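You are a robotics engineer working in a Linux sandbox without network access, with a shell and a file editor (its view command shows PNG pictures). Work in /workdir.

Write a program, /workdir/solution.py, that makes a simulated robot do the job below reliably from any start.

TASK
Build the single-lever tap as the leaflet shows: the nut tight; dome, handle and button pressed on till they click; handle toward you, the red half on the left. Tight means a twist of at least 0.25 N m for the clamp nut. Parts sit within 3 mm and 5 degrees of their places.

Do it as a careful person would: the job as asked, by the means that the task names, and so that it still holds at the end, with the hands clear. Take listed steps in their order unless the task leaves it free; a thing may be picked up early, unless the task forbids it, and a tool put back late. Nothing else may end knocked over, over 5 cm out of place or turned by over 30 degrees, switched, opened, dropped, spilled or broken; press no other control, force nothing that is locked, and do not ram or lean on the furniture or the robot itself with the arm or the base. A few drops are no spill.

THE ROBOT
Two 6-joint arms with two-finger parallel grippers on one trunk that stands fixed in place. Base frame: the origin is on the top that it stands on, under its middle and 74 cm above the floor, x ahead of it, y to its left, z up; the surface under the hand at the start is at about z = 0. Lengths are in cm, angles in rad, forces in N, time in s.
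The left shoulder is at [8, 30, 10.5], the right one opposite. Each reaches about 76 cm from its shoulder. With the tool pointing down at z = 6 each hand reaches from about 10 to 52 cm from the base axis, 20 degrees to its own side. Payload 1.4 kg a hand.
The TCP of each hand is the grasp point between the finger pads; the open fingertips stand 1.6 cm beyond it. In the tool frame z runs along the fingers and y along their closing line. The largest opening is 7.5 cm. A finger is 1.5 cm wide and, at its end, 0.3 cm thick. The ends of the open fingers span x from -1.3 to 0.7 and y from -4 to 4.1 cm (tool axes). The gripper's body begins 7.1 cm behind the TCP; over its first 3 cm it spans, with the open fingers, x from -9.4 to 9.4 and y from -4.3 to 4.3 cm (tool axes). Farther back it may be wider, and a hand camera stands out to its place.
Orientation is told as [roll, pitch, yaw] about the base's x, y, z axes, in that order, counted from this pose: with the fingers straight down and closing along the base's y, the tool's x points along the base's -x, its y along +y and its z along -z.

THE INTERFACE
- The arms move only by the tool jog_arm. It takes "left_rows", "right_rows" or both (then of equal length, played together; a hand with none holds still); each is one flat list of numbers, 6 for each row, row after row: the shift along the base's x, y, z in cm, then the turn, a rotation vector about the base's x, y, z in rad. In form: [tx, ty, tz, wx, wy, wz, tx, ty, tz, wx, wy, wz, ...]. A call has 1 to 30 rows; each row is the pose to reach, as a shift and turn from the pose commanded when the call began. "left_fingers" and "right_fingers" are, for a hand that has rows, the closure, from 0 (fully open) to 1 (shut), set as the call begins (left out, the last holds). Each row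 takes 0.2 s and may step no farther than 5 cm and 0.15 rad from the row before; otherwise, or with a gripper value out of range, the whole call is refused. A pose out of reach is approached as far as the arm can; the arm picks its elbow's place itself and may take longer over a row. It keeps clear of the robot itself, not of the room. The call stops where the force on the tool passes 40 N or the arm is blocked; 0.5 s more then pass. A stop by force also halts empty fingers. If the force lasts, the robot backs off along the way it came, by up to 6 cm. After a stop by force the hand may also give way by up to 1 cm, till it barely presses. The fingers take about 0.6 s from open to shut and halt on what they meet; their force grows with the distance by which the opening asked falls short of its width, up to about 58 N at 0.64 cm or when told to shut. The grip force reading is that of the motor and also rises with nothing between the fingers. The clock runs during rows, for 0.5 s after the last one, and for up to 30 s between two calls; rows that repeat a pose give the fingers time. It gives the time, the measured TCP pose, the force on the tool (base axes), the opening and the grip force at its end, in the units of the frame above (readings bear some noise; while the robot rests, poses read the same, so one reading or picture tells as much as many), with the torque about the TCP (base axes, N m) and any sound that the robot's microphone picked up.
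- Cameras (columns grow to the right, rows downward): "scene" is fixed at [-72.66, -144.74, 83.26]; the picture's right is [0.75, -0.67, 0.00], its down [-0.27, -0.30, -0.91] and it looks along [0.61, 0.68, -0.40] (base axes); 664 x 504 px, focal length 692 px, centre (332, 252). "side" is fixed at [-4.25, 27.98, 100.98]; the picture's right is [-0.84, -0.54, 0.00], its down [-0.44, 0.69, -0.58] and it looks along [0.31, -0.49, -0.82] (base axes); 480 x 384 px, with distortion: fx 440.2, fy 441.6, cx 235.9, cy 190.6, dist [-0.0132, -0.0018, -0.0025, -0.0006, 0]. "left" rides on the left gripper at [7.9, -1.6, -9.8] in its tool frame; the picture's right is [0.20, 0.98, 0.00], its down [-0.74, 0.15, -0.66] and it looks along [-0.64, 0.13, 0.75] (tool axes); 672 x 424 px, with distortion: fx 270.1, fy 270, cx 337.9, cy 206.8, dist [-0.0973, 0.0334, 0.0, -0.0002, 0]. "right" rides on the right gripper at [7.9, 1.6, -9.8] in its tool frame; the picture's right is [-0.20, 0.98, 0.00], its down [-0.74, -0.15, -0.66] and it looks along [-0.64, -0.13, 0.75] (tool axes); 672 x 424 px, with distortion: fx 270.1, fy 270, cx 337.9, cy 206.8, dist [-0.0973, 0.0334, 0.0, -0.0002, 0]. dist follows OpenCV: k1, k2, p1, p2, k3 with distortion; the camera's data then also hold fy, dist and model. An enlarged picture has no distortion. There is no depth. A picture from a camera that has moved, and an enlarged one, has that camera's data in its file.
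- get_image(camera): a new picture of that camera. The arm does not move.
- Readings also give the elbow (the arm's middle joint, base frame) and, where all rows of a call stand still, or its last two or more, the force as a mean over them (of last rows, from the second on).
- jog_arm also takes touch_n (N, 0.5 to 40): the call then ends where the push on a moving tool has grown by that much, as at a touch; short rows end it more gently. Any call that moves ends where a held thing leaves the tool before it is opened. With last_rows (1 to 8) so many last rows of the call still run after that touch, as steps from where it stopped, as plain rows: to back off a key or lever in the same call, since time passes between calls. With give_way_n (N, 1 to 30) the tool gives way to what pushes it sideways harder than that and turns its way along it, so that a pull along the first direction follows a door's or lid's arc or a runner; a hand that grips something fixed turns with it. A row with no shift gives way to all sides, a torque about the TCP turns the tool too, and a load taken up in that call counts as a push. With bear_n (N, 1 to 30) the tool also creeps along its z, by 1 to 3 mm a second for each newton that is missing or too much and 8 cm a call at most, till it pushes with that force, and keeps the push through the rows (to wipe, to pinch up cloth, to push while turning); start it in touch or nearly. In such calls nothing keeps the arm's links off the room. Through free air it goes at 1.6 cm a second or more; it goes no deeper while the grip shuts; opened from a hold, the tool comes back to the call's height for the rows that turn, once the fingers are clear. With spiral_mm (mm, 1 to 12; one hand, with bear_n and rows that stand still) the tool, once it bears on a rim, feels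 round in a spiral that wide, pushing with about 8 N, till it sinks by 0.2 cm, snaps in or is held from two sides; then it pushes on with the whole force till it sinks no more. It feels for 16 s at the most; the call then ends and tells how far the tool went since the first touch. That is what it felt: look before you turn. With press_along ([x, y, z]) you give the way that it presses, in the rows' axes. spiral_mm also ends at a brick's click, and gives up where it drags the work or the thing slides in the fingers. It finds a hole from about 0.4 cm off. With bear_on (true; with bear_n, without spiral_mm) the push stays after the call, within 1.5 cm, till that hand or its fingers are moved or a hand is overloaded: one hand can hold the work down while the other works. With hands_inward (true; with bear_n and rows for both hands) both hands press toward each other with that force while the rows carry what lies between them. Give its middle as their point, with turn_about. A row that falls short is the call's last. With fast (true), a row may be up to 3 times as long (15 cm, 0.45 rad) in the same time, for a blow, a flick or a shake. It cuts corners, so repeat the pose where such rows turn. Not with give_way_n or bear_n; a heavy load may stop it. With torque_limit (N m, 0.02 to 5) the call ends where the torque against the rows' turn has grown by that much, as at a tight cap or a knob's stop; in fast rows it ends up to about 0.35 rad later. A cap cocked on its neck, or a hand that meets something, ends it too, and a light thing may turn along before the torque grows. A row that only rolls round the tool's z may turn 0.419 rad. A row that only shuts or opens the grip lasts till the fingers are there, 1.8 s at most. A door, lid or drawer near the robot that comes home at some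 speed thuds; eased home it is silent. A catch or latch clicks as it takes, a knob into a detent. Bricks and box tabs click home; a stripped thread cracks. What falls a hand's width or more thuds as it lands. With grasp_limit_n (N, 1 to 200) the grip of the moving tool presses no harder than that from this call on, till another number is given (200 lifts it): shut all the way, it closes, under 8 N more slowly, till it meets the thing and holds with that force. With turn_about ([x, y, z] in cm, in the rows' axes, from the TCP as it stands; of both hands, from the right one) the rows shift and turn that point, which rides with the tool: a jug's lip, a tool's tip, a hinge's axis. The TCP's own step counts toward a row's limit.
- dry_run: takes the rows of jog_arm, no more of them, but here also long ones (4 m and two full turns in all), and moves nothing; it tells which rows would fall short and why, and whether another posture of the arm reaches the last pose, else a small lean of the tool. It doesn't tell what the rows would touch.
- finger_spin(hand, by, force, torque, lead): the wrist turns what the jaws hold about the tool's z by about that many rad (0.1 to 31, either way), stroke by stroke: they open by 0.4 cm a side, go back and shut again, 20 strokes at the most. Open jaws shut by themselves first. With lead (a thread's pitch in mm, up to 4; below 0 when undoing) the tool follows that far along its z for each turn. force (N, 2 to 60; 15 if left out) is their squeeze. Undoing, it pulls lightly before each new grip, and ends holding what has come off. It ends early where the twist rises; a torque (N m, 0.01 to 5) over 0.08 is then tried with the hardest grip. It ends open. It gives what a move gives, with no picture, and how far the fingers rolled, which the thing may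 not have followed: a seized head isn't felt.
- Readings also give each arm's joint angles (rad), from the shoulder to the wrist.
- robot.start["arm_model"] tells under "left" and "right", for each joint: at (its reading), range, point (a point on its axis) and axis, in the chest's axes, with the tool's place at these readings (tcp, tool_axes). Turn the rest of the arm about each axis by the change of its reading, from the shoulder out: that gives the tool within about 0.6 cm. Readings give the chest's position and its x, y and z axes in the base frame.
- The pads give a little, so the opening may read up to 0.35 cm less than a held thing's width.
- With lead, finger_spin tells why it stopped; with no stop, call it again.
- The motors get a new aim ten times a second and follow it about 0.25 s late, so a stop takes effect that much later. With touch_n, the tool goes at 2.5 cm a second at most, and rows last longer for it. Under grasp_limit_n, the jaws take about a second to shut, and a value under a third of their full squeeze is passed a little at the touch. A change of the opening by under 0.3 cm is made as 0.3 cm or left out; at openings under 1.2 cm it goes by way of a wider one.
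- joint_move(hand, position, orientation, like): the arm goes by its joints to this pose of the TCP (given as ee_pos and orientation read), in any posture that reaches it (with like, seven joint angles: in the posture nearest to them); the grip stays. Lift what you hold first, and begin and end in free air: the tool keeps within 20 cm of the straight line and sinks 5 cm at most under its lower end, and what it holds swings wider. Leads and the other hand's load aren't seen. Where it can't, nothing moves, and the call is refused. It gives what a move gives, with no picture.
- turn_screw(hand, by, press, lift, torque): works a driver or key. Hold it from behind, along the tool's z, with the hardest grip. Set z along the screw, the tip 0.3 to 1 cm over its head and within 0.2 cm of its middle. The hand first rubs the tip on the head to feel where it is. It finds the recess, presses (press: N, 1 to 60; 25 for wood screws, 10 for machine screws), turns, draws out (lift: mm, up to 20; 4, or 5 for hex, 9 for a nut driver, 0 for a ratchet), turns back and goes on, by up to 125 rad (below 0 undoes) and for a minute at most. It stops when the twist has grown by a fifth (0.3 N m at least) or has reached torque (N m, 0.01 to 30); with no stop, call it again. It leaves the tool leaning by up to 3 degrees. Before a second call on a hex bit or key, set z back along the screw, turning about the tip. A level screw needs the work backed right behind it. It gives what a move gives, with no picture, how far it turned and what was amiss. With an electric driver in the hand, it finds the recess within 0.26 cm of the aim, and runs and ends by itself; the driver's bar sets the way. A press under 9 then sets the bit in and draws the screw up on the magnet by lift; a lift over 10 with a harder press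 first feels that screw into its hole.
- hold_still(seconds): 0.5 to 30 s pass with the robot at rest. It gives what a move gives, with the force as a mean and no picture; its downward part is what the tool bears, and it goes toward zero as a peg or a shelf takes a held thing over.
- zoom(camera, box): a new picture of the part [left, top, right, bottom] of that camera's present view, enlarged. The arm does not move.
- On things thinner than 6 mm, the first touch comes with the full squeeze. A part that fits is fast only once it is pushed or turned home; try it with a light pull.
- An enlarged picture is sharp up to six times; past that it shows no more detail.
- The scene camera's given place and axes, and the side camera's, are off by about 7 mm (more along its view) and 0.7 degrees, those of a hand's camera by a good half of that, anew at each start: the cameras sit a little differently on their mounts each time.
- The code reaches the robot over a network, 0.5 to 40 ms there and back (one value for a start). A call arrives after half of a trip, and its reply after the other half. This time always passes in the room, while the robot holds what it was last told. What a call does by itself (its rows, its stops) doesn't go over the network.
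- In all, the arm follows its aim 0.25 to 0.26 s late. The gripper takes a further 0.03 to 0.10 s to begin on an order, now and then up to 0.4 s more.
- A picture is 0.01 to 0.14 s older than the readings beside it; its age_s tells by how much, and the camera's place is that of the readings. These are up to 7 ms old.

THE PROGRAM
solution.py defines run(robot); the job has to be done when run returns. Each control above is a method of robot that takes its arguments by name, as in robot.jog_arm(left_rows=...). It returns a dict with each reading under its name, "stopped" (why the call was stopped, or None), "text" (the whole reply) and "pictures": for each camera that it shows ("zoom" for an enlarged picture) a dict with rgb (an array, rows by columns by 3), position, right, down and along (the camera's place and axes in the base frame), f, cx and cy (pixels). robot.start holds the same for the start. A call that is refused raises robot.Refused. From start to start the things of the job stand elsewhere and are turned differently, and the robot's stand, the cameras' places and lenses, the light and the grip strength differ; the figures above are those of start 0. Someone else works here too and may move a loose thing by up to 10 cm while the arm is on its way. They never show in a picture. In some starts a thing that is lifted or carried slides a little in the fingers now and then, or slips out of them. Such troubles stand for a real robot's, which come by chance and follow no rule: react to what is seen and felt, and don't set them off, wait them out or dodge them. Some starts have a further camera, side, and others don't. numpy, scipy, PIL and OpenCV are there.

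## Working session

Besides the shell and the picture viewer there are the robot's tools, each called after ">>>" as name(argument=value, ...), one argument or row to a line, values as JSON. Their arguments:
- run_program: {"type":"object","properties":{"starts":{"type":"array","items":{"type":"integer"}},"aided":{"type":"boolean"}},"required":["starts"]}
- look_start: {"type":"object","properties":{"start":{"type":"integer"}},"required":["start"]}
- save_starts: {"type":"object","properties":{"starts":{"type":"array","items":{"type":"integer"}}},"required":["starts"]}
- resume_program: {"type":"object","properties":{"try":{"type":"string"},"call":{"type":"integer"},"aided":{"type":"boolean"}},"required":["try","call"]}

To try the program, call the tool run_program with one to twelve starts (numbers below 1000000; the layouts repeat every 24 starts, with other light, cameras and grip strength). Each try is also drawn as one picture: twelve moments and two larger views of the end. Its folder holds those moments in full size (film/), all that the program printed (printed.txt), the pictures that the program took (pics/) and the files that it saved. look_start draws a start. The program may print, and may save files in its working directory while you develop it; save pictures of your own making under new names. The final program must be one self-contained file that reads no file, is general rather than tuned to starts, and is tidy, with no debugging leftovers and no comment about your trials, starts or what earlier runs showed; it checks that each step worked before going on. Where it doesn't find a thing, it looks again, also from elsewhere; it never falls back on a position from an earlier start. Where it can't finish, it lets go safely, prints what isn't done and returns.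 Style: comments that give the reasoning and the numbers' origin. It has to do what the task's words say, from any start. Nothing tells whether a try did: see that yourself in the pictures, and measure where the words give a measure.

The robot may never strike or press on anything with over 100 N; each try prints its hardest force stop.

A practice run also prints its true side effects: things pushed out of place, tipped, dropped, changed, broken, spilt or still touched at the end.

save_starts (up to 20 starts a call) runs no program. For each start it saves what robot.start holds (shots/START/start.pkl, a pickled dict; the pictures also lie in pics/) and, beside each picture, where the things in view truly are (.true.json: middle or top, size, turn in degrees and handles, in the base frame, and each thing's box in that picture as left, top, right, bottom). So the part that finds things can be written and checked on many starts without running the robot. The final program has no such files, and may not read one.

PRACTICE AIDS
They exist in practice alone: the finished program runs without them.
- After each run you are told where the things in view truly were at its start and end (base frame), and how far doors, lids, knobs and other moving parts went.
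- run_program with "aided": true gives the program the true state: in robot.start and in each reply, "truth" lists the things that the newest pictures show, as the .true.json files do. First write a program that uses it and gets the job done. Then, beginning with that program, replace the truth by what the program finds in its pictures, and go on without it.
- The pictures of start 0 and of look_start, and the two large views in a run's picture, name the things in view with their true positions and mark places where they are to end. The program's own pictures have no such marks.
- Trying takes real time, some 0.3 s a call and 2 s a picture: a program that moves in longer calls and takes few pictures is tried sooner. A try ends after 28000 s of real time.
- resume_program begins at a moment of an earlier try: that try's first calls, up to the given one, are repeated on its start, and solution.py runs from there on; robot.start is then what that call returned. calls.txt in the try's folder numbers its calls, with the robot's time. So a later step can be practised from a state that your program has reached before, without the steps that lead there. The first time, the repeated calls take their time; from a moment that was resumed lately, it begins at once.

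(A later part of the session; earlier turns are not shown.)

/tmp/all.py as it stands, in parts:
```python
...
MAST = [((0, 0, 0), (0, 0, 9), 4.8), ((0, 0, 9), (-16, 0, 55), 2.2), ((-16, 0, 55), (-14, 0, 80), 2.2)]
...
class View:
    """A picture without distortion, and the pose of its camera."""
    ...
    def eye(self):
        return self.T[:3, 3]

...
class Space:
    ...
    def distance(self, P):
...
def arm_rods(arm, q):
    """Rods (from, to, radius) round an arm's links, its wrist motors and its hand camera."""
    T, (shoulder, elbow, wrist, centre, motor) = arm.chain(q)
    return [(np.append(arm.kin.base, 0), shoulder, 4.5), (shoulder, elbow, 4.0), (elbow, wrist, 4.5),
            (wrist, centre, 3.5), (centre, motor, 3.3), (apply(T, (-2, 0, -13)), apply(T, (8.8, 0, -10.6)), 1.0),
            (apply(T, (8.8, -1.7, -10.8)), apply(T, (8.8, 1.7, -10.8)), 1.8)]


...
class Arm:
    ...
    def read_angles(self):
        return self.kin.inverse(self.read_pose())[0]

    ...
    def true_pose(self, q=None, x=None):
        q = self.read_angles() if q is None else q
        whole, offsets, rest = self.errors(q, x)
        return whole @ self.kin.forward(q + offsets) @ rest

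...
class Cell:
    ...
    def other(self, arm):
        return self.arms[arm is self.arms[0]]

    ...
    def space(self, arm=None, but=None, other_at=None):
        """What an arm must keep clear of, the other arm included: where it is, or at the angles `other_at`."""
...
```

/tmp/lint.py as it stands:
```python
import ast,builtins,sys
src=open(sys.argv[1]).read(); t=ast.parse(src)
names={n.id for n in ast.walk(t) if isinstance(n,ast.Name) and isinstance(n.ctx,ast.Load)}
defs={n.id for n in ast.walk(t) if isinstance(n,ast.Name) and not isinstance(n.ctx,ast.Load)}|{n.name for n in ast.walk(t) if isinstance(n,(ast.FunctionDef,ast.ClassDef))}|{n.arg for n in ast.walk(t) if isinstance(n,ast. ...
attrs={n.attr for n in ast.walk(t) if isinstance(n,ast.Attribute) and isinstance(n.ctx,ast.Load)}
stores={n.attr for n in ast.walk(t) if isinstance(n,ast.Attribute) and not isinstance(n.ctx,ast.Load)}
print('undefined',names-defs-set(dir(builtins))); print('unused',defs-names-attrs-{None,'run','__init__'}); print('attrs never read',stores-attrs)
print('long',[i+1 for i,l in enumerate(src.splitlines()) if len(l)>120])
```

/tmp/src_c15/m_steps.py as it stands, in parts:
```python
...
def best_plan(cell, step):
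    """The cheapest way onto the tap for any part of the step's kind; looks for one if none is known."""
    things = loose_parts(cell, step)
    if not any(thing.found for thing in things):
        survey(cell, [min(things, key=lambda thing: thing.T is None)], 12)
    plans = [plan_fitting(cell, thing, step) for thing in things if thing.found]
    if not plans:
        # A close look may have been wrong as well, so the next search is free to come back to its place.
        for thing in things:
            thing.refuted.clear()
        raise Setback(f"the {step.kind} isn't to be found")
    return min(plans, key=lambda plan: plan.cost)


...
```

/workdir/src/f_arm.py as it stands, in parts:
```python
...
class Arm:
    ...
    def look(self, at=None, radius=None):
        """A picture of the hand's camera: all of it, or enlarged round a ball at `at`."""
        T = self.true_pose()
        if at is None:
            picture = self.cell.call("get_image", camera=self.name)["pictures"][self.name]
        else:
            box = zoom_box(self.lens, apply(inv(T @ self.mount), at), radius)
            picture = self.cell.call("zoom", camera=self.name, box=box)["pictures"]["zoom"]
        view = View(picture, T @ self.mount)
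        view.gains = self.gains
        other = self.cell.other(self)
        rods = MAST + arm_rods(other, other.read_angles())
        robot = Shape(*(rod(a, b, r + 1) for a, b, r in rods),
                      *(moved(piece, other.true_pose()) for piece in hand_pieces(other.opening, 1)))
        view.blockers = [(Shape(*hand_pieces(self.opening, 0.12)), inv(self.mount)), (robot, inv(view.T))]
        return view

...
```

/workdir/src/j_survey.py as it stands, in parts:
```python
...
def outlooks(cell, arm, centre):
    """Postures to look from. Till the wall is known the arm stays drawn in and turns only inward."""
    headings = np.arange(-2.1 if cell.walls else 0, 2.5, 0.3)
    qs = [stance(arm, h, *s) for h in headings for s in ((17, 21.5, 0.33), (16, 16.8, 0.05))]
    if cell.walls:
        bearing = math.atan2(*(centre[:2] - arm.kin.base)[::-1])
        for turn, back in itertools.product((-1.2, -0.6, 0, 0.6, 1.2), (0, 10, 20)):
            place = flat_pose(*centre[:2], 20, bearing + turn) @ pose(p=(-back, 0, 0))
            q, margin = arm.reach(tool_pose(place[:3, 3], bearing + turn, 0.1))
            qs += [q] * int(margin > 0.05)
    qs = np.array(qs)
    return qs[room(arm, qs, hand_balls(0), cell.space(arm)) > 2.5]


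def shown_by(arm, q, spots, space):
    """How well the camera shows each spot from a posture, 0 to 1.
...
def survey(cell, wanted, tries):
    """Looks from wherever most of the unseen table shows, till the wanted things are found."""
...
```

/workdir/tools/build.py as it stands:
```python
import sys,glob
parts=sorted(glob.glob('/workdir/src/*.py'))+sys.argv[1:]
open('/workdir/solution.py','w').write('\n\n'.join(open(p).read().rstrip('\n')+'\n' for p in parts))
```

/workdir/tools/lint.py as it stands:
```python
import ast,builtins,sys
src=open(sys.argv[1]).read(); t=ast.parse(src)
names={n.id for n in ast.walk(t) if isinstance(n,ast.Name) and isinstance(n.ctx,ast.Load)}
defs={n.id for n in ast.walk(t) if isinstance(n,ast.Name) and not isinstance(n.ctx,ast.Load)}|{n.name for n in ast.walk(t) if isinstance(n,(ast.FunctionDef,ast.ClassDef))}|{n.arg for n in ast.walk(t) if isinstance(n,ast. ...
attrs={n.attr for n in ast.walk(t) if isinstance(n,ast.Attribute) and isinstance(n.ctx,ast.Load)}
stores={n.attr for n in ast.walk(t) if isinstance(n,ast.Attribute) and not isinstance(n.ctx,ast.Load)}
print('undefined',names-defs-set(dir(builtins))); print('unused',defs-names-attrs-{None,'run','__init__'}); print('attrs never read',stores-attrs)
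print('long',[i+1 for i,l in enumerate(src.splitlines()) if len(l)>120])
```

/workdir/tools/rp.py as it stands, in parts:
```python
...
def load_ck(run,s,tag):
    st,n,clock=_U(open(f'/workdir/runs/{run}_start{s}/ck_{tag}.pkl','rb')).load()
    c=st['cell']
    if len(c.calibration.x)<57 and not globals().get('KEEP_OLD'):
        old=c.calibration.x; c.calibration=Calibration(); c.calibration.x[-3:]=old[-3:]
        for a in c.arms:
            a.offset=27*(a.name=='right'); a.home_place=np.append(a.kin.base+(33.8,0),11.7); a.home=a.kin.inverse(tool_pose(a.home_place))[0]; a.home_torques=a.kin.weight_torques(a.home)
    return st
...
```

View /tmp/m.png

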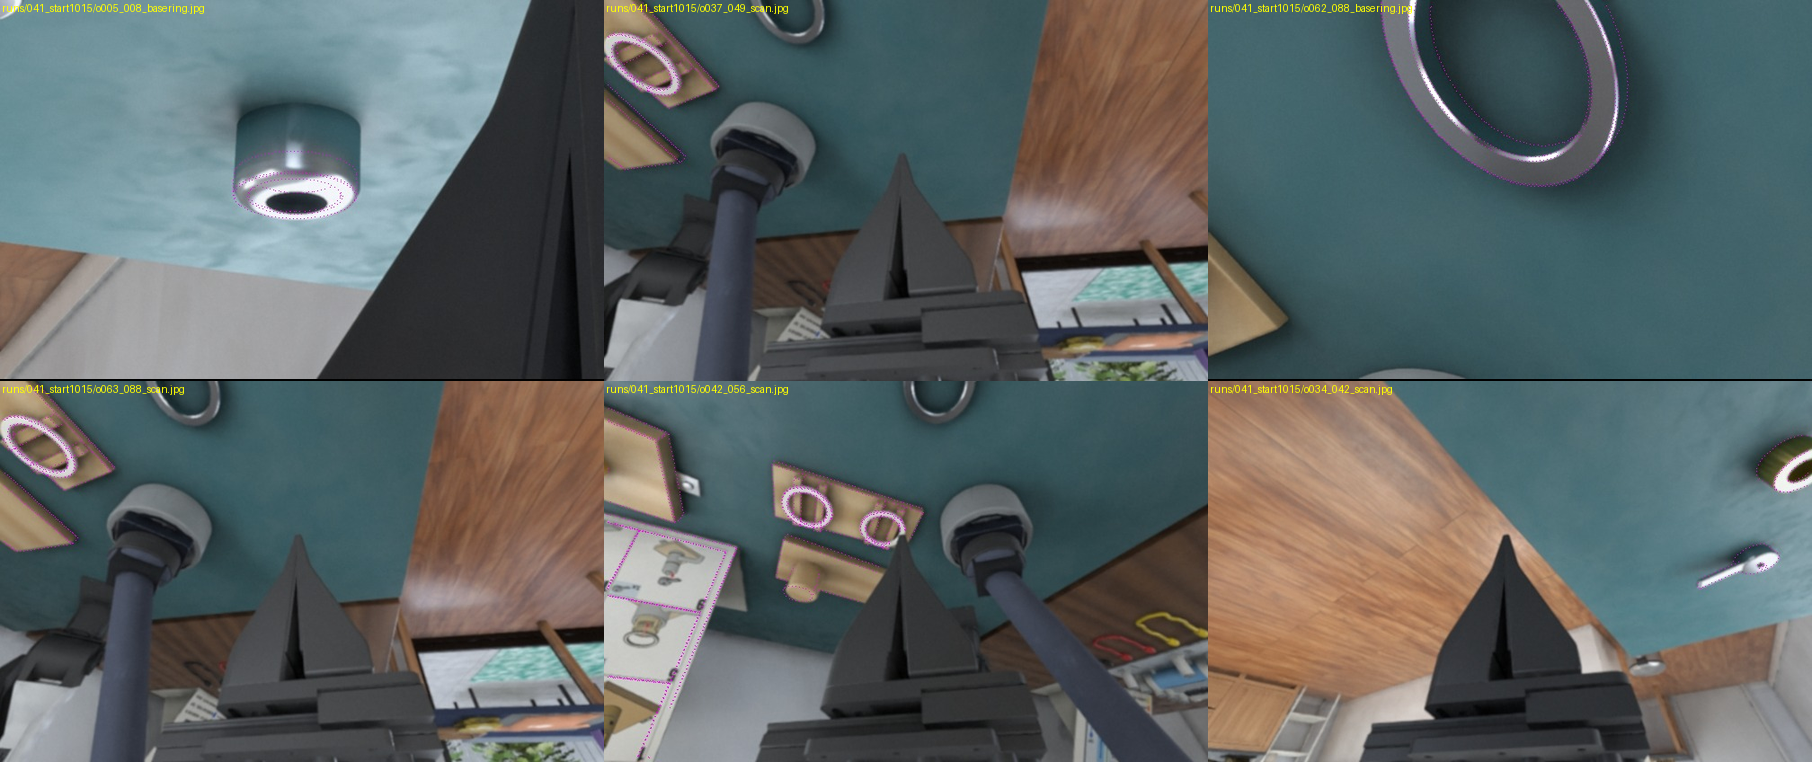

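```bash
cd /workdir; sed -n 75,250p src/g_cell.py
```

```text
    def space(self, arm=None, but=None, other_at=None):
        """What an arm must keep clear of, the other arm included: where it is, or at the angles `other_at`."""
        solids = [s for kind, T in self.standing(but) for s in solids_at(kind, T)] + self.walls
        # Each arm stands on a plate.
        solids += [cuboid((-4.5, -10.5, 0), (4.5, 10.5, 2.2), flat_pose(*a.kin.base)) for a in self.arms]
        rods = list(MAST)
        if arm:
            other = self.other(arm)
            q = other.read_angles() if other_at is None else other_at
            rods += arm_rods(other, q)
            solids += [cuboid((-10.5, -7.5, -10), (2.5, 7.5, 2.6), other.true_pose(q)), capsule(*plate_zone(other.kin))]
        return Space(solids + [capsule(a, b, r + 1.5) for a, b, r in rods])

    def tap_shapes(self, but=None):
        """The tap as far as it is built: one shape for all that is round its axis or fixed, and the
        (shape, pose) of tube, stem and lever, which may swivel and so tell nothing of its place."""
        parts = [(pieces_of(thing.kind, 48), T) for thing, T in self.stack.items() if thing is not but]
        return (Shape(*pieces_of("tap", 48), *(moved(pieces[0], T) for pieces, T in parts)),
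                [(Shape(*pieces[1:]), self.tap @ T) for pieces, T in parts if pieces[1:]])

    # ---- measuring with a hand's camera
    def doubt(self, arm, T, freedom, on_tap=False):
        """Covariance of where a thing at T may seem to be: the arm's errors and its own freedom."""
        J = self.calibration.sensitivity(arm, T, on_tap)
        return J @ self.calibration.P @ J.T + freedom

    def learn(self, arm, view, fit, freedom, on_tap=False):
        """Corrects the calibration by the fit of a standing thing; gives its pose in the new frame."""
        in_camera, tap = inv(view.T) @ fit.T, self.tap
        J = self.calibration.sensitivity(arm, fit.prior, on_tap)
        self.calibration.update(J, J @ self.calibration.P @ J.T + freedom, gap(fit.T, fit.prior), fit.covariance)
        # Loose things were placed by pictures that held the tap too, so they keep their places beside it.
        for thing in self.loose():
            thing.T = self.tap @ inv(tap) @ thing.T
        view.T = arm.true_pose() @ arm.mount
        return view.T @ in_camera

    def measure_tap(self, arm, view, but=None):
        shape, others = self.tap_shapes(but)
        others += [(shape_of(arm.held.kind), arm.held_pose)] if arm.held else []
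        others += [(shape_of(but.kind), self.tap @ self.stack[but])] if but else []
        fit = search(view, shape, [self.tap], self.doubt(arm, self.tap, CLAMPED, True), others)
        if fit.score > 0.5 and fit.count >= 40 and fit.surprise < 40:
            self.learn(arm, view, fit, CLAMPED, True)

    def measure_held(self, arm, view, others=()):
        """Fits the held part, which the (shape, pose) `others` may partly hide; tells whether it shows.

        Between the pads it can shift, turn about their closing line, and roll about its axis or its
        tube. If it no longer fits well where it was, it is looked for five times as far, and then swung
        round. Each fit starts from how the part was gripped, or lay after its last slide, so that the
        small errors of the fits can't add up.
        """
        tool, kind = arm.true_pose(), arm.held.kind
        T = tool @ arm.as_gripped
        to_world = np.kron(np.eye(2), tool[:3, :3])
        to_world[:3, 3:] = np.cross(tool[:3, :3].T, T[:3, 3] - apply(tool, (0, 0, 1))).T
        by_tube = kind == "spout" and arm.held_width < 3
        roll = to_world[:, 3:] @ arm.as_gripped[:3, :3] @ (TUBE_AXES[:, 0] if by_tube else UP)

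        def fit_within(scale, pivots, rolls):
            in_tool = np.diag(np.array([0.15 * scale, 0.03, 0.15 * scale, 0.01, 0.035 * scale, 0.01]) ** 2)
            rolled = 0.02 + 0.01 * scale + max(rolls) / 2
            covariance = to_world @ in_tool @ to_world.T + spread(0.02, 0.003) + np.outer(roll, roll) * rolled ** 2
            poses = [nudged(T, to_world[:, 4] * a + roll * b) for a in pivots for b in rolls]
            if kind in LEVERED and arm.held_width > 3 and scale == 1:
                return search_by_hub(view, kind, T, covariance)
            return search(view, shape_of(kind), poses, covariance, others, keep=2 + scale // 2)
        fit = near = fit_within(1, [0], [0])
        if fit.score < min(0.75, arm.held_score - 0.08):
            # Only a tube or a lever shows a roll well enough to be followed far.
            rolls = np.arange(-2, 3) * 0.08 if kind in LEVERED else [0]
            fit = fit.or_better(fit_within(5, np.arange(-4, 5) * 0.09, rolls))
        if fit.score < 0.55:
            fit = fit.or_better(fit_within(5, np.arange(-15, 16) * 0.09, [0]))
        if fit.score < 0.5 or fit.count < 40:
            return False
        arm.in_hand, arm.held_score = inv(tool) @ fit.T, fit.score
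        if fit is not near or fit.surprise > 8:
            arm.as_gripped = arm.in_hand
        return True


# ------------------------------------------------------------ ways for an arm
def room(arm, q, balls, space):
    """The least gap between the arm at joint angles (..., 6) and anything else."""
    T, points = arm.chain(q)
    every = np.concatenate([carried(T, balls), link_balls(points)], -2)
    # The table's height is known better than the place of any thing, hence the 0.25 cm.
    table = (every[..., 2] - every[..., 3]).min(-1) + 0.25
    return np.minimum(np.minimum(space.clearance(every), table), own_clearance(arm.kin, q, balls))


def arm_balls(arm):
    balls = hand_balls(arm.opening)
    return balls if arm.held is None else np.concatenate([balls, part_balls(arm.held.kind, arm.in_hand)])


def tucked(arm, heading):
    """Joint angles with the hand drawn in high over the arm's foot; the heading counts toward the other arm."""
    q = arm.kin.inverse(tool_pose((arm.kin.base[0] + 17, arm.kin.base[1], 21.5), 0, 0.35))[0]
    return np.r_[heading, q[1:]]


def path_through(arm, corners, pace):
    """Joint angles along a broken line, `pace` cm apart as measured at the tool and the wrist."""
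    fine = np.concatenate([np.linspace(a, b, 12, endpoint=False) for a, b in zip(corners, corners[1:])]
                          + [[corners[-1]]])
    T, points = arm.kin.chain(fine)
    steps = np.maximum.reduce([np.linalg.norm(np.diff(T[:, :3, 3], axis=0), axis=1),
                               np.linalg.norm(np.diff(points[:, 3], axis=0), axis=1),
                               25 * np.abs(np.diff(fine, axis=0)).max(1)])
    way = np.r_[0, np.cumsum(steps + 1e-9)]
    at = way[-1] * eased(math.ceil(way[-1] / pace) + 3)
    return np.stack([np.interp(at, way, fine[:, j]) for j in range(6)], 1), way[-1]


def find_way(arm, goal):
    """Corners of a way in joint space to the angles `goal`: straight, or over raised and drawn-in postures."""
    start, space, balls = arm.read_angles(), arm.cell.space(arm), arm_balls(arm)
    ends = room(arm, np.array([start, goal]), balls, space)

    def via(q, rise, draw):
        q = q - rise * np.eye(6)[1]
        return np.clip(q + draw * (np.r_[tucked(arm, q[0])[:5], q[5]] - q), *(arm.kin.limits + (0.06, -0.06)).T)

    def cost(corners):
        path, length = path_through(arm, corners, 2.0)
        gaps = room(arm, path, balls, space)
        if gaps.min() < min(0.6, ends.min() - 0.05):
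            return math.inf
        # The soft arm trails and cuts corners by up to 2 cm, so narrower places count against a way.
        return length + 6 * (np.maximum(3.0 - gaps, 0) ** 2).sum()

    ways = [[start, goal]] + [[start, via(start, rise, draw), via(goal, rise, draw), goal]
                              for rise in (0.1, 0.22, 0.4, 0.65) for draw in (0, 0.5, 1)]
    ways += [[start, via(start, rise, 0), via(start, rise, 1), via(goal, rise, 1), via(goal, rise, 0), goal]
             for rise in (0.15, 0.4)]
    costs = [cost(way) for way in ways]
    chance = arm.cell.chance
    while min(costs) == math.inf and len(ways) < 400:
        middle = [via(q + chance.normal(0, 0.25, 6), *chance.uniform(0, (0.7, 1))) for q in (start, goal)]
        ways.append([start, *middle, goal])
        costs.append(cost(ways[-1]))
    if min(costs) == math.inf:
        raise Setback("no free way for the arm")
    return ways[int(np.argmin(costs))]


def travel(arm, goal, opening=None):
    """Moves through free air to a true tool pose, or to joint angles."""
    goal = arm.angles(goal) if np.ndim(goal) == 2 else goal
    for _ in range(3):
        corners = [arm.aim, *find_way(arm, goal)[1:]]
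        # 3.2 cm a row is 16 cm a second.
        if arm.run(path_through(arm, corners, 3.2)[0], opening) or np.abs(arm.read_angles() - goal).max() < 0.1:
            return
    raise Setback("the arm doesn't get to its place")


def parked(arm):
    """Joint angles with an arm drawn in and turned away from the middle, as far as there is room."""
    candidates = np.array([tucked(arm, a) for a in (-1.1, -0.8, -0.5, -0.2, -1.4, 0, 0.3, 0.6)])
    return candidates[np.minimum(room(arm, candidates, hand_balls(FULL_OPENING), arm.cell.space()), 4).argmax()]


def park(arm):
    goal = parked(arm)
    if np.abs(goal - arm.read_angles()).max() > 0.1:
        travel(arm, goal)
```

```bash
cd /workdir; cat > /tmp/sv.py <<'E'
import sys; sys.path.insert(0,'/workdir/tools')
from replay import *
import lib
def sim(run,s,tries):
    cell=load_ck(run,s,'p1')['cell']
    th=[t for t in cell.things if t.kind=='base ring'][0]; th.T=None; th.quality=0
    spots=np.stack(np.meshgrid(np.arange(-6,78,3.0),np.arange(-66,67,3.0),[1.0]),-1).reshape(-1,3)
    first=np.full(len(spots),99); k=[0]; Q={a.name:a.read_angles() for a in cell.arms}; log=[]
    for a in cell.arms: a.read_angles=lambda a=a: Q[a.name]
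    def travel(arm,q,opening=None): Q[arm.name]=q
    def scan(cell,arm,bar=0):
        q=Q[arm.name]; sh=shown_by(arm,q,spots,cell.space(arm)); first[(sh>.3)&(first==99)]=k[0]; k[0]+=1; log.append('%s%.1f/%.1f'%(arm.name[0],q[0],q[5]))
        v=View(dict(rgb=np.zeros((4,4,3),np.uint8),f=270,cx=2,cy=2),arm.true_pose(q)@arm.mount) if 0 else type('V',(),dict(T=arm.true_pose(q)@arm.mount,blockers=[],hidden=lambda s,C,b:np.zeros(len(C),bool)))()
        return v
    lib.travel,lib.scan=travel,scan; t=time.time()
    lib.survey(cell,[th],tries); print(s,'%.1fs'%(time.time()-t),' '.join(log))
    free=cell.space().distance(spots)>2
    G=np.where(free,first,-1).reshape(45,28).T[::-1,::-1]
    return ['' .join('#' if x<0 else '.' if x==99 else '0123456789abcdefghijklmnopqrstuv'[x] for x in r) for r in G]
A=[sim('041',s,int(sys.argv[1])) for s in (1015,64,1016)]
for r in zip(*A): print('   '.join(r))
E
python /tmp/sv.py 12; python - <<'E'
import sys; sys.path.insert(0,'tools'); from ed import *
sub('src/j_survey.py',"""    if cell.walls:
        bearing =""","""    if cell.walls:
        # With the wrist rolled, the camera also sees the table close round the arm's own foot.
        qs += [q + roll * np.eye(6)[5] for q in qs[1::4] for roll in (-1.6, 1.6)]
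        bearing =""")
sub('src/m_steps.py',"thing.T is None)], 12)","thing.T is None)], 24)")
E
python /tmp/sv.py 24
```

```text
1015 1.3s r0.3/0.0 r0.6/0.0 r-0.3/0.0 l1.2/0.0 r-0.9/0.0 r-0.6/0.0 l1.5/0.0 r-1.2/0.0 r2.4/0.0 l1.2/0.0 r1.5/0.0 r-0.6/0.0
64 1.7s r0.6/0.0 r0.6/0.0 l1.2/0.0 r0.0/0.0 l0.3/0.0 r-0.3/0.0 l-0.3/0.0 r1.8/0.0 l-0.9/0.0 r-1.2/0.0 r-1.8/0.0 l-1.2/0.0
1016 1.4s l0.3/-0.0 l-0.3/-0.0 r1.2/0.0 l-0.3/-0.0 r1.2/0.0 l-0.9/-0.0 r1.5/0.0 l-1.2/-0.0 l2.4/-0.0 l0.9/-0.0 l-0.6/-0.0 l-0.9/-0.0
###############################..2222bb......   #############################################   ........###1.##...###########################
################################.111000......   #############################################   ....550#####.###..###########################
##################################1000###444.   #############################################   ..5000##########.############################
##################################1000###0044   ########44666################10000.00000033..   5500000#######11#############################
#################################100000#00004   84444444.4666################10000.0000003339   000000000####################################
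################################2100000000000   44444448..466################1000..0000003333   000000000####################################
################################5100000000000   44444448..466################1000##0000033333   0000000000####11#############################
################################.00000000.400   44444448###66################1000##0000033333   000000000000#1111############################
##############################1##0000000###00   44444444###46################1100000000033333   300000000000111112###########################
##############################1##0000000###.0   44444444###460000############1#00000000033333   13000000000001111.2##########################
################################00000.000##.2   64444444#########00002...####0#00000000333333   1100#000000.0######0#########################
##################0###############00##4000#22   64444444#########0000######110##0000000333333   1110####00#########00########################
#################0000############200##0000022   66444444#########0000#######1###0000000333333   111################000#######2###############
################100000############000#0000222   66644444#########0000#######10##0000003333333   111#######00########000#####2024#############
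###############111000####0########00000002222   666444444##0000000000######1.0000000003333333   111100####0000#####00000###002244############
##############111113####00####0###00000002222   6666444444400000000000########000000003333333   111110000#00000####002200#02224449###########
#############111111######000#00##000000022222   666644444441000000000000000###00###0003333335   1111110000000000#000##2000222444999##########
############.11111#########000###000000222222   666664444411110000##00000000#000#####33333355   11111100000000000000##00022224449999#########
###########...111###########00##0000000222222   6666664444441110#####000000000000##5533335555   111111100000000000000000222244499999.########
##########.....3######1####001#..922222222222   666666666666.44######000000000000222555555555   11111111111222200##20002##2444999999..#######
#########..8...3#####1#####13##.3333222222222   6666666666....######0000000000222225555555555   111111111222222.###22222222444999999...######
########.#######3#########333#######442222224   666666668#########21000000022#######55555555a   555111155#######2##2222222444#######....#####
#######.#########3##33###333#########44224444   88866688#########22222000222#########9555599a   55555555#########22222222444#########....####
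######..#########3333###88aa#########44444444   88888888#########2222###7777#########99999999   55555557#########.888###2444#########.....###
#####...#########633#####88.#########74444444   88888888#########.22#####777#########99999999   55555557#########888#####446#########......##
####.....#######.633#####888.#######.74444444   8888888b.#######..22#####7777#######999999999   55555577.#######.888#####466.#######........#
###.....a888888..663#####8888.333333..7444444   8888888b...........2#####7777.222222a99999999   5555557..422222.8888#####46...88888..........
##......aa88888...633###88888.333333..7444444   888888bb............2###77777.222222a99999999   5577777..422222888888###466...88888..........
1015 3.0s r0.3/0.0 r-0.3/-1.6 l1.2/0.0 r-0.9/-1.6 r-1.5/-1.6 l1.5/0.0 r0.3/1.6 l1.5/-1.6 r-1.2/0.0 r0.9/-1.6 r-0.3/0.0 r-0.6/0.0 r-1.2/0.0 l-2.1/-1.6 r-2.1/1.6 l0.9/-1.6 r-0.9/0.0 r-0.6/0.0 r1.5/-1.6 r1.8/0.0 r-0.9/0.0 r-2.1/0.0 l-2.1/0.0 r-0.3/0.0
64 4.3s r0.6/0.0 r0.6/0.0 l1.2/0.0 r0.3/-1.6 l0.3/1.6 r-0.9/-1.6 l-0.3/1.6 r-1.5/-1.6 l-0.9/1.6 r-2.1/-1.6 r1.5/-1.6 l-1.5/1.6 l-0.6/0.0 r-0.9/0.0 r-1.2/0.0 l0.0/0.0 l1.8/0.0 r-0.6/0.0 l-1.2/0.0 l-0.9/0.0 r-1.2/0.0 l-2.1/-1.6 r-2.1/0.0 r0.9/-1.6
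1016 3.4s l0.3/-0.0 l-0.3/-1.6 l0.3/-1.6 r1.5/0.0 l-0.9/-1.6 l-1.5/-1.6 r1.5/-1.6 l-2.1/-1.6 l-0.6/-0.0 l0.9/-1.6 r0.3/1.6 l-0.3/-0.0 l-1.2/-0.0 l-0.9/-0.0 r-2.1/-1.6 l1.5/-1.6 l0.3/1.6 l-0.3/1.6 r-2.1/0.0 l-1.2/-0.0 l-0.9/-0.0 l1.5/-0.0 l0.6/-0.0 l0.0/-0.0
###############################.111111b......   #############################################   ........###11##.11###########################
################################.111000......   #############################################   ....kk0#####.###1.###########################
##################################1000###333.   #############################################   444000##########1############################
##################################1000###0033   ########444cc################10000.0000005555   4400000#######11#############################
#################################100000#00003   ic4444444444c################10000.0000005555   000000000####################################
################################1100000000000   f44444cc4444c################1000..0000005555   000000000####################################
################################1100000000000   444444cj.444c################1000##0000055555   0000000000####11#############################
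################################1000000006300   444444cc###44################1000##0000055555   000000000000#1111############################
##############################1##0000000###00   4444444c###44################1100000000055555   400000000000111112###########################
##############################1##0000000###a0   66444444###440000############1#00000000055555   4400000000000111223##########################
################################000006000##.3   66644444#########00002333####0#00000000555555   4400#00000010######0#########################
##################0###############00##1000#33   66666444#########0000######110##0000000555555   4440####00#########00########################
#################0000############100##0000033   66666644#########0000#######1###0000000555555   444################000#######a###############
################200000############000#0000333   66666666#########0000#######10##0000005555555   444#######00########000#####30a9#############
###############222000####0########00000003333   666666666##0000000000######130000000005555555   444400####0000#####00000###003999############
##############922222####00####0###00000003333   6666666666600000000000########000000005555555   444440000#00000####003300#03333999###########
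#############995222######000#00##000000033333   666666666661000000000000000###00###0005555555   4444440000000000#000##3000113399999##########
############999551#########000###000000333333   666666666611110000##00000000#000#####75555555   44444400000000000000##00011133999999#########
###########999995###########00##0000000333333   8888888884441110#####000000000000##5555555555   544444400000000000000000111133999999e########
##########999999######1####002#11111133333334   888888844444444######000000000000222555555557   55444444411111100##20001##1139999999ae#######
#########9999999#####1#####11##11111333333444   88884444444444######0000000000222225555555777   5555444441111111###62111111139999999aaa######
########d#######5#########111#######333334444   884444444#########21000000022#######555577777   555575444#######1##2111111113#######aaaa#####
#######d#########1##11###111#########33464444   44444444#########22222000222#########57777777   55555554#########11111111113#########aaaa####
######dd#########5111###1111#########44444444   44444444#########2222###3333#########77777777   55555555#########1111###1113#########aaaaa###
#####ddd#########555#####111#########44444444   44444444#########a22#####333#########77777777   55555555#########111#####323#########aaaaaa##
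####mdddd#######7555#####9777#######444444444   444444448#######3a22#####333a#######977777777   555555555#######6221#####3336#######eaaaaaaa#
###ddddddd7777777555#####99777222226666644444   44444444444446688bb2#####33333222222999999997   7777c777733333222222#####3366666666aaaaaaaaaa
##ddddddd777777777555###999977222225666666666   44444444444466888bbb2###333333222222999999999   777777777333333622222###33366666666aaaaaaaaaa
```

```bash
cd /workdir; cat src/e_space.py
```

```text
# ----------------------------------------------------------------- free space
# A solid is (pose, half sizes, whether it is round about its z, radius of a skin round it).
def cuboid(lo, hi, T=np.eye(4)):
    return T @ pose(p=np.add(lo, hi) / 2), np.subtract(hi, lo) / 2, False, 0.0


def drum(r, z0, z1, bore=-1e3):
    return pose(p=(0, 0, (z0 + z1) / 2)), np.array([r, bore, (z1 - z0) / 2]), True, 0.0


def capsule(a, b, r):
    z = unit(np.subtract(b, a))
    x = unit(np.cross(z, [0.3, 0.5, 0.8]))
    T = pose(np.stack([x, np.cross(z, x), z], 1), np.add(a, b) / 2)
    return T, np.array([0, 0, norm(np.subtract(b, a)) / 2]), False, r


TUBE = [(x, 0, z) for x, z in (SPOUT_PATH[k] for k in (1, 2, -7, -4, -1))]
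# The tube's straight part rises by 0.46 rad.
TUBE_AXES = rot([0, -0.46, 0])
SOLIDS = {
    "base ring": [drum(2.9, 0, 1.1, bore=2.15)],
    "glide ring": [drum(2.76, 0, 0.4, bore=2.15)],
    "spout": [drum(2.75, 0, 4.76)] + [capsule(a, b, 1.05) for a, b in zip(TUBE, TUBE[1:])],
    "cartridge": [drum(1.75, 0, 3.4), drum(1.2, 0, 4.6), drum(0.64, 0, 6.0),
                  cuboid((1.6, -0.25, 0.2), (2.01, 0.25, 3.27))],
    "nut": [drum(2.4, 0, 2.6)],
    "dome": [drum(2.75, 0, 3.63)],
    "handle": [drum(2.25, 0, 1.98), drum(0.4, 0, 2.57), cuboid((1.5, -0.87, -0.34), (8.69, 0.87, 0.34), LEVER)],
    "button": [drum(1, 0, 1)],
    "tap": [cuboid((-5.5, -7, 0), (5.5, 7, BOARD_TOP)), cuboid((-1.3, -9.4, 0), (1.3, 9.4, 0.6)),
            drum(2.1, 0, BODY_TOP)],
    "peg board": [cuboid((-4, -4.5, 0), (18, 4.5, 1.2)), drum(1.9, 0, 5.8)],
    "ribbed board": [cuboid((-8.5, -3.5, 0), (8.5, 3.5, 0.8))]
    + [cuboid((x - 0.4, -3.3, 0), (x + 0.4, 3.3, 1.6)) for x in (-5.7, -3.3, 3.3, 5.7)],
    # The sheet with 1 cm to spare, and the stand behind it.
    "leaflet": [cuboid((-3, -22, 0), (1, 22, 30.7), SHEET), cuboid((-20, -22, 0), (-6, 22, 13))],
}


def solids_at(kind, T):
    return [(T @ A, *rest) for A, *rest in SOLIDS[kind]]


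class Space:
    """Distances from balls (x, y, z, radius) to a set of solids."""

    def __init__(self, solids):
        poses, half, self.round, skin = (np.array(column) for column in zip(*solids))
        self.axes, self.places = poses[:, :3, :3].astype(np.float32), poses[:, :3, 3].astype(np.float32)
        self.half, self.skin = half.astype(np.float32), skin.astype(np.float32)

    def distance(self, P):
        flat, best = P.reshape(-1, 3).astype(np.float32), np.inf
        for axes, place, half, is_round, skin in zip(self.axes, self.places, self.half, self.round, self.skin):
            x, y, z = np.abs(axes.T @ (flat - place).T)
            if is_round:
                x = y = np.sqrt(x * x + y * y)
            x, y, z = x - half[0], (half[1] - y if is_round else y - half[1]), z - half[2]
            outside = np.sqrt(np.maximum(x, 0) ** 2 + np.maximum(y, 0) ** 2 + np.maximum(z, 0) ** 2)
            best = np.minimum(best, outside + np.minimum(np.maximum(np.maximum(x, y), z), 0) - skin)
        return best.reshape(P.shape[:-1])

    def clearance(self, balls):
        return (self.distance(balls[..., :3]) - balls[..., 3]).min(-1)


def finger_balls(opening):
    """Balls that fill the fingers; they grow toward the palm, where the hand's place is less sure."""
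    table, balls = np.array(FINGER[::-1]), []
    for z in (1.45, 0.9, 0.2, -0.7, -1.8, -3.2, -4.7, -6.2):
        x0, x1, inner, outer = (np.interp(z, table[:, 0], table[:, k]) for k in (1, 2, 3, 4))
        r, spare = (outer - inner) / 2, 0.08 * (1.45 - z)
        for x in np.linspace(x0 + r, x1 - r, int((x1 - x0) / (0.45 + 1.5 * r)) + 2):
            balls += [(x, side * (opening / 2 + inner + r + spare), z, r + spare) for side in (1, -1)]
    return np.array(balls)


# Palm, gripper motor, camera bracket and camera, from the robot's description and its pictures.
PALM_BALLS = np.array([(x, y, -8.7, 1.9) for x in (-7.8, -5.2, -2.7, -0.2) for y in (-4.2, -1.4, 1.4, 4.2)]
                      + [(-4.4, 0, -12.5, 3.6), (4.3, 0, -11.8, 1.6), (8.6, -1.3, -10.6, 2.3), (8.6, 1.3, -10.6, 2.3)])


def hand_balls(opening):
    return np.concatenate([finger_balls(opening), PALM_BALLS])


def part_balls(kind, T):
    points = apply(T, shape_of(kind, 12).vertices)
    if kind in ("spout", "handle"):
        points = np.concatenate([points[::3], apply(T, shape_of(kind, 12).surface_points(1.6)[0])])
    _, first = np.unique(np.round(points / 1.2), axis=0, return_index=True)
    return np.c_[points[first], np.full(len(first), 0.1)]


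def carried(T, balls):
    """Balls given in tool axes, for tool poses (..., 4, 4)."""
    P = balls[:, :3] @ np.swapaxes(T[..., :3, :3], -1, -2) + T[..., None, :3, 3]
    return np.concatenate([P, np.broadcast_to(balls[:, 3:], P.shape[:-1] + (1,))], -1)


def link_balls(points):
    """Balls along an arm's links, from the points of Kinematics.chain."""
    rows = [(0, 1, 0.35, 4.5), (0, 1, 0.7, 4.5), (1, 2, 0, 5.2), (1, 2, 0.25, 4.8), (1, 2, 0.5, 4.3),
            (1, 2, 0.75, 4.3), (2, 3, 0, 4.8), (3, 4, 0, 4.2), (3, 4, 0.7, 3.8)]
    a, b, t, r = (np.array(column) for column in zip(*rows))
    P = points[..., a, :] * (1 - t[:, None]) + points[..., b, :] * t[:, None]
    return np.concatenate([P, np.broadcast_to(r[:, None], P.shape[:-1] + (1,))], -1)


def arm_rods(arm, q):
    """Rods (from, to, radius) round an arm's links, its wrist motors and its hand camera."""
    T, (shoulder, elbow, wrist, centre, motor) = arm.chain(q)
    return [(np.append(arm.kin.base, 0), shoulder, 4.5), (shoulder, elbow, 4.0), (elbow, wrist, 4.5),
            (wrist, centre, 3.5), (centre, motor, 3.3), (apply(T, (-2, 0, -13)), apply(T, (8.8, 0, -10.6)), 1.0),
            (apply(T, (8.8, -1.7, -10.8)), apply(T, (8.8, 1.7, -10.8)), 1.8)]


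def plate_zone(kin):
    """The rod round an arm's plate that the robot won't enter: 4.1 cm by dry runs, and 0.8 for the commands' play."""
    return np.append(kin.base - (0, 7.3), 2.9), np.append(kin.base + (0, 7.3), 2.9), 4.9


def own_clearance(kin, q, balls):
    """How far the tool's balls stay from the arm's own foot, upper arm and plate, by the robot's own readings."""
    T, points = kin.chain(q)
    shoulder, balls, best = points[..., 0, :], carried(T, balls), np.inf
    for a, b, r in ((np.append(kin.base, 0), shoulder, 5.0), (shoulder, points[..., 1, :], 3.5), plate_zone(kin)):
        d, to = (b - a)[..., None, :], balls[..., :3] - a[..., None, :]
        t = np.clip((to * d).sum(-1, keepdims=True) / (d * d).sum(-1, keepdims=True), 0, 1)
        best = np.minimum(best, (np.linalg.norm(to - t * d, axis=-1) - r - balls[..., 3]).min(-1))
    return best
```

```bash
cd /workdir; python - <<'E'
import sys; sys.path.insert(0,'tools'); from ed import *
sub('src/f_arm.py',"""        rods = MAST + arm_rods(other, other.read_angles())
""","""        # Of the arm itself only the hand and the foot can get into the picture.
        rods = MAST + arm_rods(other, other.read_angles()) + arm_rods(self, self.read_angles())[:1]
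""")
E
cat src/l_fit.py; n=$(grep -n "SETBACK stopped" runs/041_start1015/out.txt | head -1 | cut -d: -f1); sed -n "$((n-14)),$((n+30))p" runs/041_start1015/out.txt | grep -v "  fit \|steady" | cut -c1-170
```

```text
# ------------------------------------------------------------ work on the tap
class Fitting:
    """Leads a held part along the tap's axis. Heights are those of its underside over the table."""

    def __init__(self, cell, step, plan):
        self.cell, self.step, self.arm, self.target = cell, step, plan.arm, plan.target
        self.clicks, self.unseen, self.aside = cell.clicks, 0, np.zeros(3)

    def goal(self, z, turn=0.0):
        return self.cell.tap @ flat_pose(0, 0, z - self.target[2, 3], turn) @ shifted(self.target, self.aside)

    def tool_at(self, z, turn=0.0):
        return self.goal(z, turn) @ inv(self.arm.in_hand)

    @property
    def height(self):
        return self.arm.held_pose[2, 3]

    def cost_at(self, tool, opening):
        return pose_cost(self.arm, [tool], hand_balls(opening), self.cell.space(self.arm))

    def see(self):
        """One picture shows both the part and the tap, so the arm's errors drop out between them."""
        rise, radius = (0.3, 5.3) if self.step.kind == "spout" else (-0.5, 4.5)
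        view = self.arm.look(self.cell.tap[:3, 3] + (self.height + rise) * UP, radius)
        tap = self.cell.tap_shapes()[0], self.cell.tap
        self.unseen = 0 if self.cell.measure_held(self.arm, view, [tap]) else self.unseen + 1
        if self.unseen == 2:
            raise Setback(f"the {self.step.kind} doesn't show between the fingers")
        self.cell.measure_tap(self.arm, view)

    def play(self, heights, forces=0.0, turns=0.0, tremor=0.8):
        """Plays rows of heights, downward forces and turns; gives the height at which the part ends."""
        commands = [self.arm.angles(self.tool_at(z, turn), force)
                    for z, force, turn in np.broadcast(heights, forces, turns)]
        self.arm.tremble(commands + commands[-1:] * 2, tremor, 4)
        return self.height

    def align(self, z, tolerance):
        """Brings the part onto the axis at a height. The fits have 0.8 to 1 mm of play."""
        for _ in range(5):
            off = gap(self.arm.held_pose, self.goal(z))
            if norm(off[:2]) < tolerance and abs(off[2]) < 0.2 and norm(off[3:5]) < 0.012 and abs(off[5]) < 0.02:
                return
            self.arm.steady(self.tool_at(z))
            self.arm.take_up_load()
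            self.see()

    def approach(self):
        """Carries the part over the tap, as high as the arm can, till the camera has shown where it is."""
        top, entry = stack_top(self.cell), self.step.part.entry
        for above in (4, 3, 2.2, 1.5):
            if self.arm.reach(self.tool_at(top + above))[1] > 0.04:
                break
        travel(self.arm, self.tool_at(top + above))
        look_in_hand(self.cell, self.arm)
        # The board's edges in a wider picture tell how the tap is turned.
        self.cell.measure_tap(self.arm, self.arm.look(self.cell.tap[:3, 3] + (self.height - top / 2) * UP, 10))
        self.arm.steady(self.tool_at(top + 1.5))
        self.arm.take_up_load()
        self.see()
        way = np.array([self.tool_at(z) for z in (max(self.step.seat, LOWEST), entry)])
        if not np.isfinite(self.cost_at(way, self.arm.held_width + 0.8)).all():
            raise Setback(f"the {self.step.kind} has slid too far in the fingers")
        if top > entry + 0.1:
            self.align(top + 0.5, 0.15)

    def slide_on(self, edge):
        """Feels the part over an edge with 4 N and leads it down; where it hangs, it is aligned anew.

        A picture tells least about distance, so later tries are a little nearer to the camera or farther.
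        """
        halt = self.step.halt
        to_camera = unit((inv(self.cell.tap) @ self.arm.true_pose() @ self.arm.mount)[:3, 3] * (1, 1, 0))
        for miss in (0, 0, 0.18, -0.18, 0, 0.33, -0.33):
            self.aside = miss * to_camera
            self.align(edge + 0.4, 0.07)
            z = self.play(np.r_[np.linspace(self.height, edge - 0.1, 5), [edge - 0.1] * 6],
                          np.r_[[0] * 5, 1, 2, 3, 4, 4, 4])
            while halt + 0.1 < z < edge - 0.35:
                # A stretch of 1.5 cm can't press harder than about 10 N.
                edge, z = z, self.play(np.linspace(z, max(z - 1.5, halt), 5))
            # The joints' friction may leave the hand 0.3 cm over its aim.
            if z < halt + 0.35:
                return
            self.see()
            edge = self.height
        raise Setback(f"the {self.step.kind} doesn't slide on")

    def press(self):
        """Pushes harder till the click is heard. Without one, a pull of 5 N tells whether the part holds."""
        step = self.step
        try:
            # The arm stops by itself at 40 N.
            for force in np.linspace(0.6 * step.part.click, min(1.3 * step.part.click + 10, 36), 5):
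                self.play([step.halt] * 3, force, tremor=0.5)
                if self.cell.clicks > self.clicks:
                    break
            pressed = self.play(step.seat, np.linspace(force, 0, 4), tremor=0.5)
        finally:
            step.secured = self.cell.clicks > self.clicks
        if not step.secured:
            step.secured = self.play(step.seat, [-2, -5, -5, -5], tremor=0.5) < pressed + 0.45
            self.play(step.seat, [0, 3, 3, 0], tremor=0.5)

    def stroke(self, z, turn, end, twists):
        """Turns the nut clockwise till `end` or till it is tight; gives where it ended, and whether tight.

        The joints' friction shows in the twist, so only what it has beyond its usual value counts.
        Tight is then 0.45 N m, well over the 0.25 asked for, or a lasting 0.3 where the pads slip.
        """
        beyond = [0.0] * 3
        while turn > end:
            # Near the end the twist grows by 2.3 N m a radian.
            start, turn = turn, max(turn - (0.24 if beyond[-1] < 0.18 else 0.07), end)
            self.play(z, 4.0, [(start + turn) / 2, turn], tremor=0)
            twists.append(self.arm.reading("wrist_torque")[2])
            beyond.append(twists[-1] - np.clip(np.median(twists), 0, 0.3))
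            if min(beyond[-2:]) > 0.45 or np.median(beyond[-4:]) > 0.3:
                return turn, True
            if norm(gap(self.arm.held_pose, self.goal(z))[:2]) > 0.6:
                # Slipping pads walk off the nut sideways, so they need a new grip.
                return turn, sorted(beyond[-6:])[-2] > 0.3
        return turn, False

    def tighten(self):
        """Screws the nut down stroke by stroke. It is tight when two grips in a row find it so."""
        step, arm = self.step, self.arm
        z, wide = (step.seat + step.halt) / 2, step.part.width + LETTING_GO
        turns = np.arange(-11, 12) * 0.2
        barred = turns[self.cost_at(np.array([self.tool_at(z, turn) for turn in turns]), wide) > 2]
        end, start = barred[barred < -0.5].max(initial=-2.2) + 0.2, barred[barred > 0.5].min(initial=2.2) - 0.2
        turn, twists, was_tight, turned = 0.0, [], False, 0.0
        # The thread takes three turns, and its start may be up to one turn away.
        while turned < 6 * 2 * math.pi:
            before = turn
            turn, tight = self.stroke(z, turn, end, twists)
            self.play(z, 0.0, [turn], tremor=0)
            if tight and was_tight:
                step.secured = True
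                return
            was_tight, turned = tight, turned + before - turn
            arm.set_opening(wide)
            back = min(start, max(end + 1.2, 0.4)) if tight else start
            self.play(z, 0.0, np.linspace(turn, back, int(abs(back - turn) / 0.12) + 3), tremor=0.6)
            turn = back
            arm.set_opening(0)
            if abs(arm.opening - arm.held_width) > 0.4:
                raise Setback("the fingers didn't shut on the nut")
        raise Setback("the nut doesn't get tight")

    def finish(self):
        """Brings home a part that has slid on, and lets go of it."""
        step = self.step
        if step.kind == "nut":
            self.tighten()
        elif step.part.click:
            self.press()
        elif step.halt <= step.seat:
            self.play(step.halt, [2, 4, 6, 6, 6, 3, 0])
        let_go(self.cell, self.arm, step.home(yaw_of(self.target)))

    def swivel(self):
        turn = wrap(yaw_of(inv(self.goal(self.height)) @ self.arm.held_pose))
        self.play(self.height, 0.0, np.r_[np.linspace(turn, 0, int(abs(turn) / 0.05) + 2), [0] * 4])
        let_go(self.cell, self.arm, self.target)
[463 788s] SLIDE_ON dome 11.9
[465 792s]   see z 12.23 [-0.03 -0.01 -0.09  0.02 -0.01] F [0.4, 0.1, -0.8] M [0.0, 0.01, 0.0] op 5.36
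[466 796s]   play to 11.80 F 4 turn 0.00: z 11.33 [-0.16 -0.02 -0.14  0.96 -0.09] F [2.2, 0.4, 1.6] M [0.02, -0.04, 0.01] op 5.36
[467 798s]   play to 9.83 F 0 turn 0.00: z 9.86 [ 0.06  0.02 -0.06  0.18  0.07] F [0.4, 0.2, 0.0] M [-0.01, 0.06, 0.03] op 5.36
[468 799s]   play to 8.80 F 0 turn 0.00: z 8.82 [ 0.06  0.01  0.21 -0.03 -0.  ] F [-0.4, -0.3, -1.1] M [0.02, -0.02, 0.02] op 5.36
[468 799s] done slide_on False
[468 799s]    TRUE dome cover [37.2, -20.1, 10.6] yaw -140.0 tilt 0 [8.8, 12.4]
[468 799s] PRESS dome
[469 801s]   play to 8.80 F 15 turn 0.00: z 8.42 [-0.25 -0.23 -0.5   0.89 -0.41] F [1.3, -0.2, 13.3] M [-0.04, -0.03, -0.05] op 5.36
[470 803s]   play to 8.80 F 20 turn 0.00: z 7.99 [-0.4  -0.32 -0.97  1.71 -0.27] F [1.8, -0.6, 16.1] M [0.06, -0.19, 0.0] op 5.36
[471 805s]   TEXT jog_arm heard: snap | stops so far: 1 | stopped in row 5 (right hand): the arm was blocked; the commanded pose is now the measured one
[471 805s] SETBACK stopped in row 5 (right hand): the arm was blocked; the commanded pose is now the measured one
[472 806s]   TEXT jog_arm stops so far: 1
[472 806s] LET_GO dome [ 37.23 -20.19   8.65]
[473 807s]   TEXT jog_arm stops so far: 1
[474 809s]   TEXT jog_arm stops so far: 1
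[475 811s]   TEXT jog_arm stops so far: 1
[475 811s] view dome right [ 33.22 -22.15  18.64] lean 0.56
[476 811s] inspected dome True [  0.06  -0.04   8.67   0.64  -0.08 163.82]
[476 811s]    TRUE dome cover [37.1, -20.2, 10.4] yaw -140.0 tilt 0 [8.7, 12.2]
[476 811s] RESULT advance dome True whim 0.5 cpu 131
[476 811s] CHECKPOINT p8 call 476
[476 811s] CAL [ 37.18 -20.09  -2.36] [-0.18  0.14  0.17 -1.75 -1.62 -6.42] [ 0.02 -0.6   0.01 -6.04  2.28  1.42]
[476 811s] ===== straighten spout
[477 814s]   TEXT jog_arm stops so far: 1
[477 814s] view spout right [ 27.88 -28.9   13.44] lean 0.30
[478 814s] inspected spout True [-0.08  0.    3.39 -0.51  1.36 -0.63]
[478 814s]    TRUE tap spout [31.7, -25.5, 7.7] yaw -45.0 tilt 2 [2.9, 12.5]
[478 814s] RESULT straighten spout True whim 0.0 cpu 132
[478 814s] CHECKPOINT p9 call 478
[478 814s] CAL [ 37.18 -20.09  -2.36] [-0.18  0.13  0.17 -1.75 -1.62 -6.42] [ 0.02 -0.59  0.   -6.03  2.3   1.42]
[478 814s] ===== advance handle
[478 814s] plan handle right cost 1.8 final lean 0.48 open 6.3 at [ 48.86 -56.81] target [-0.   0.  12.7 -0. ]
[478 814s] plan handle right cost 1.8 final lean 0.48 open 6.3 at [ 48.86 -56.81] target [-0.   0.  12.7 -0. ]
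[479 819s]   TEXT jog_arm stops so far: 1
[479 819s] view handle right [ 40.9  -57.27  15.49] lean 0.30
[480 819s] SCAN right [-0.65  0.71  0.74  1.46  1.45 -0.35] missing [] o198
```

```bash
cd /workdir; python tools/build.py exp/dev.py exp/full.py; cat src/*.py > /tmp/all.py; python tools/lint.py /tmp/all.py; python -c "print([(s,s%24) for s in range(2016,2040)])"
```

```text
undefined set()
unused {'_'}
attrs never read set()
long []
[(2016, 0), (2017, 1), (2018, 2), (2019, 3), (2020, 4), (2021, 5), (2022, 6), (2023, 7), (2024, 8), (2025, 9), (2026, 10), (2027, 11), (2028, 12), (2029, 13), (2030, 14), (2031, 15), (2032, 16), (2033, 17), (2034, 18), (2035, 19), (2036, 20), (2037, 21), (2038, 22), (2039, 23)]
```

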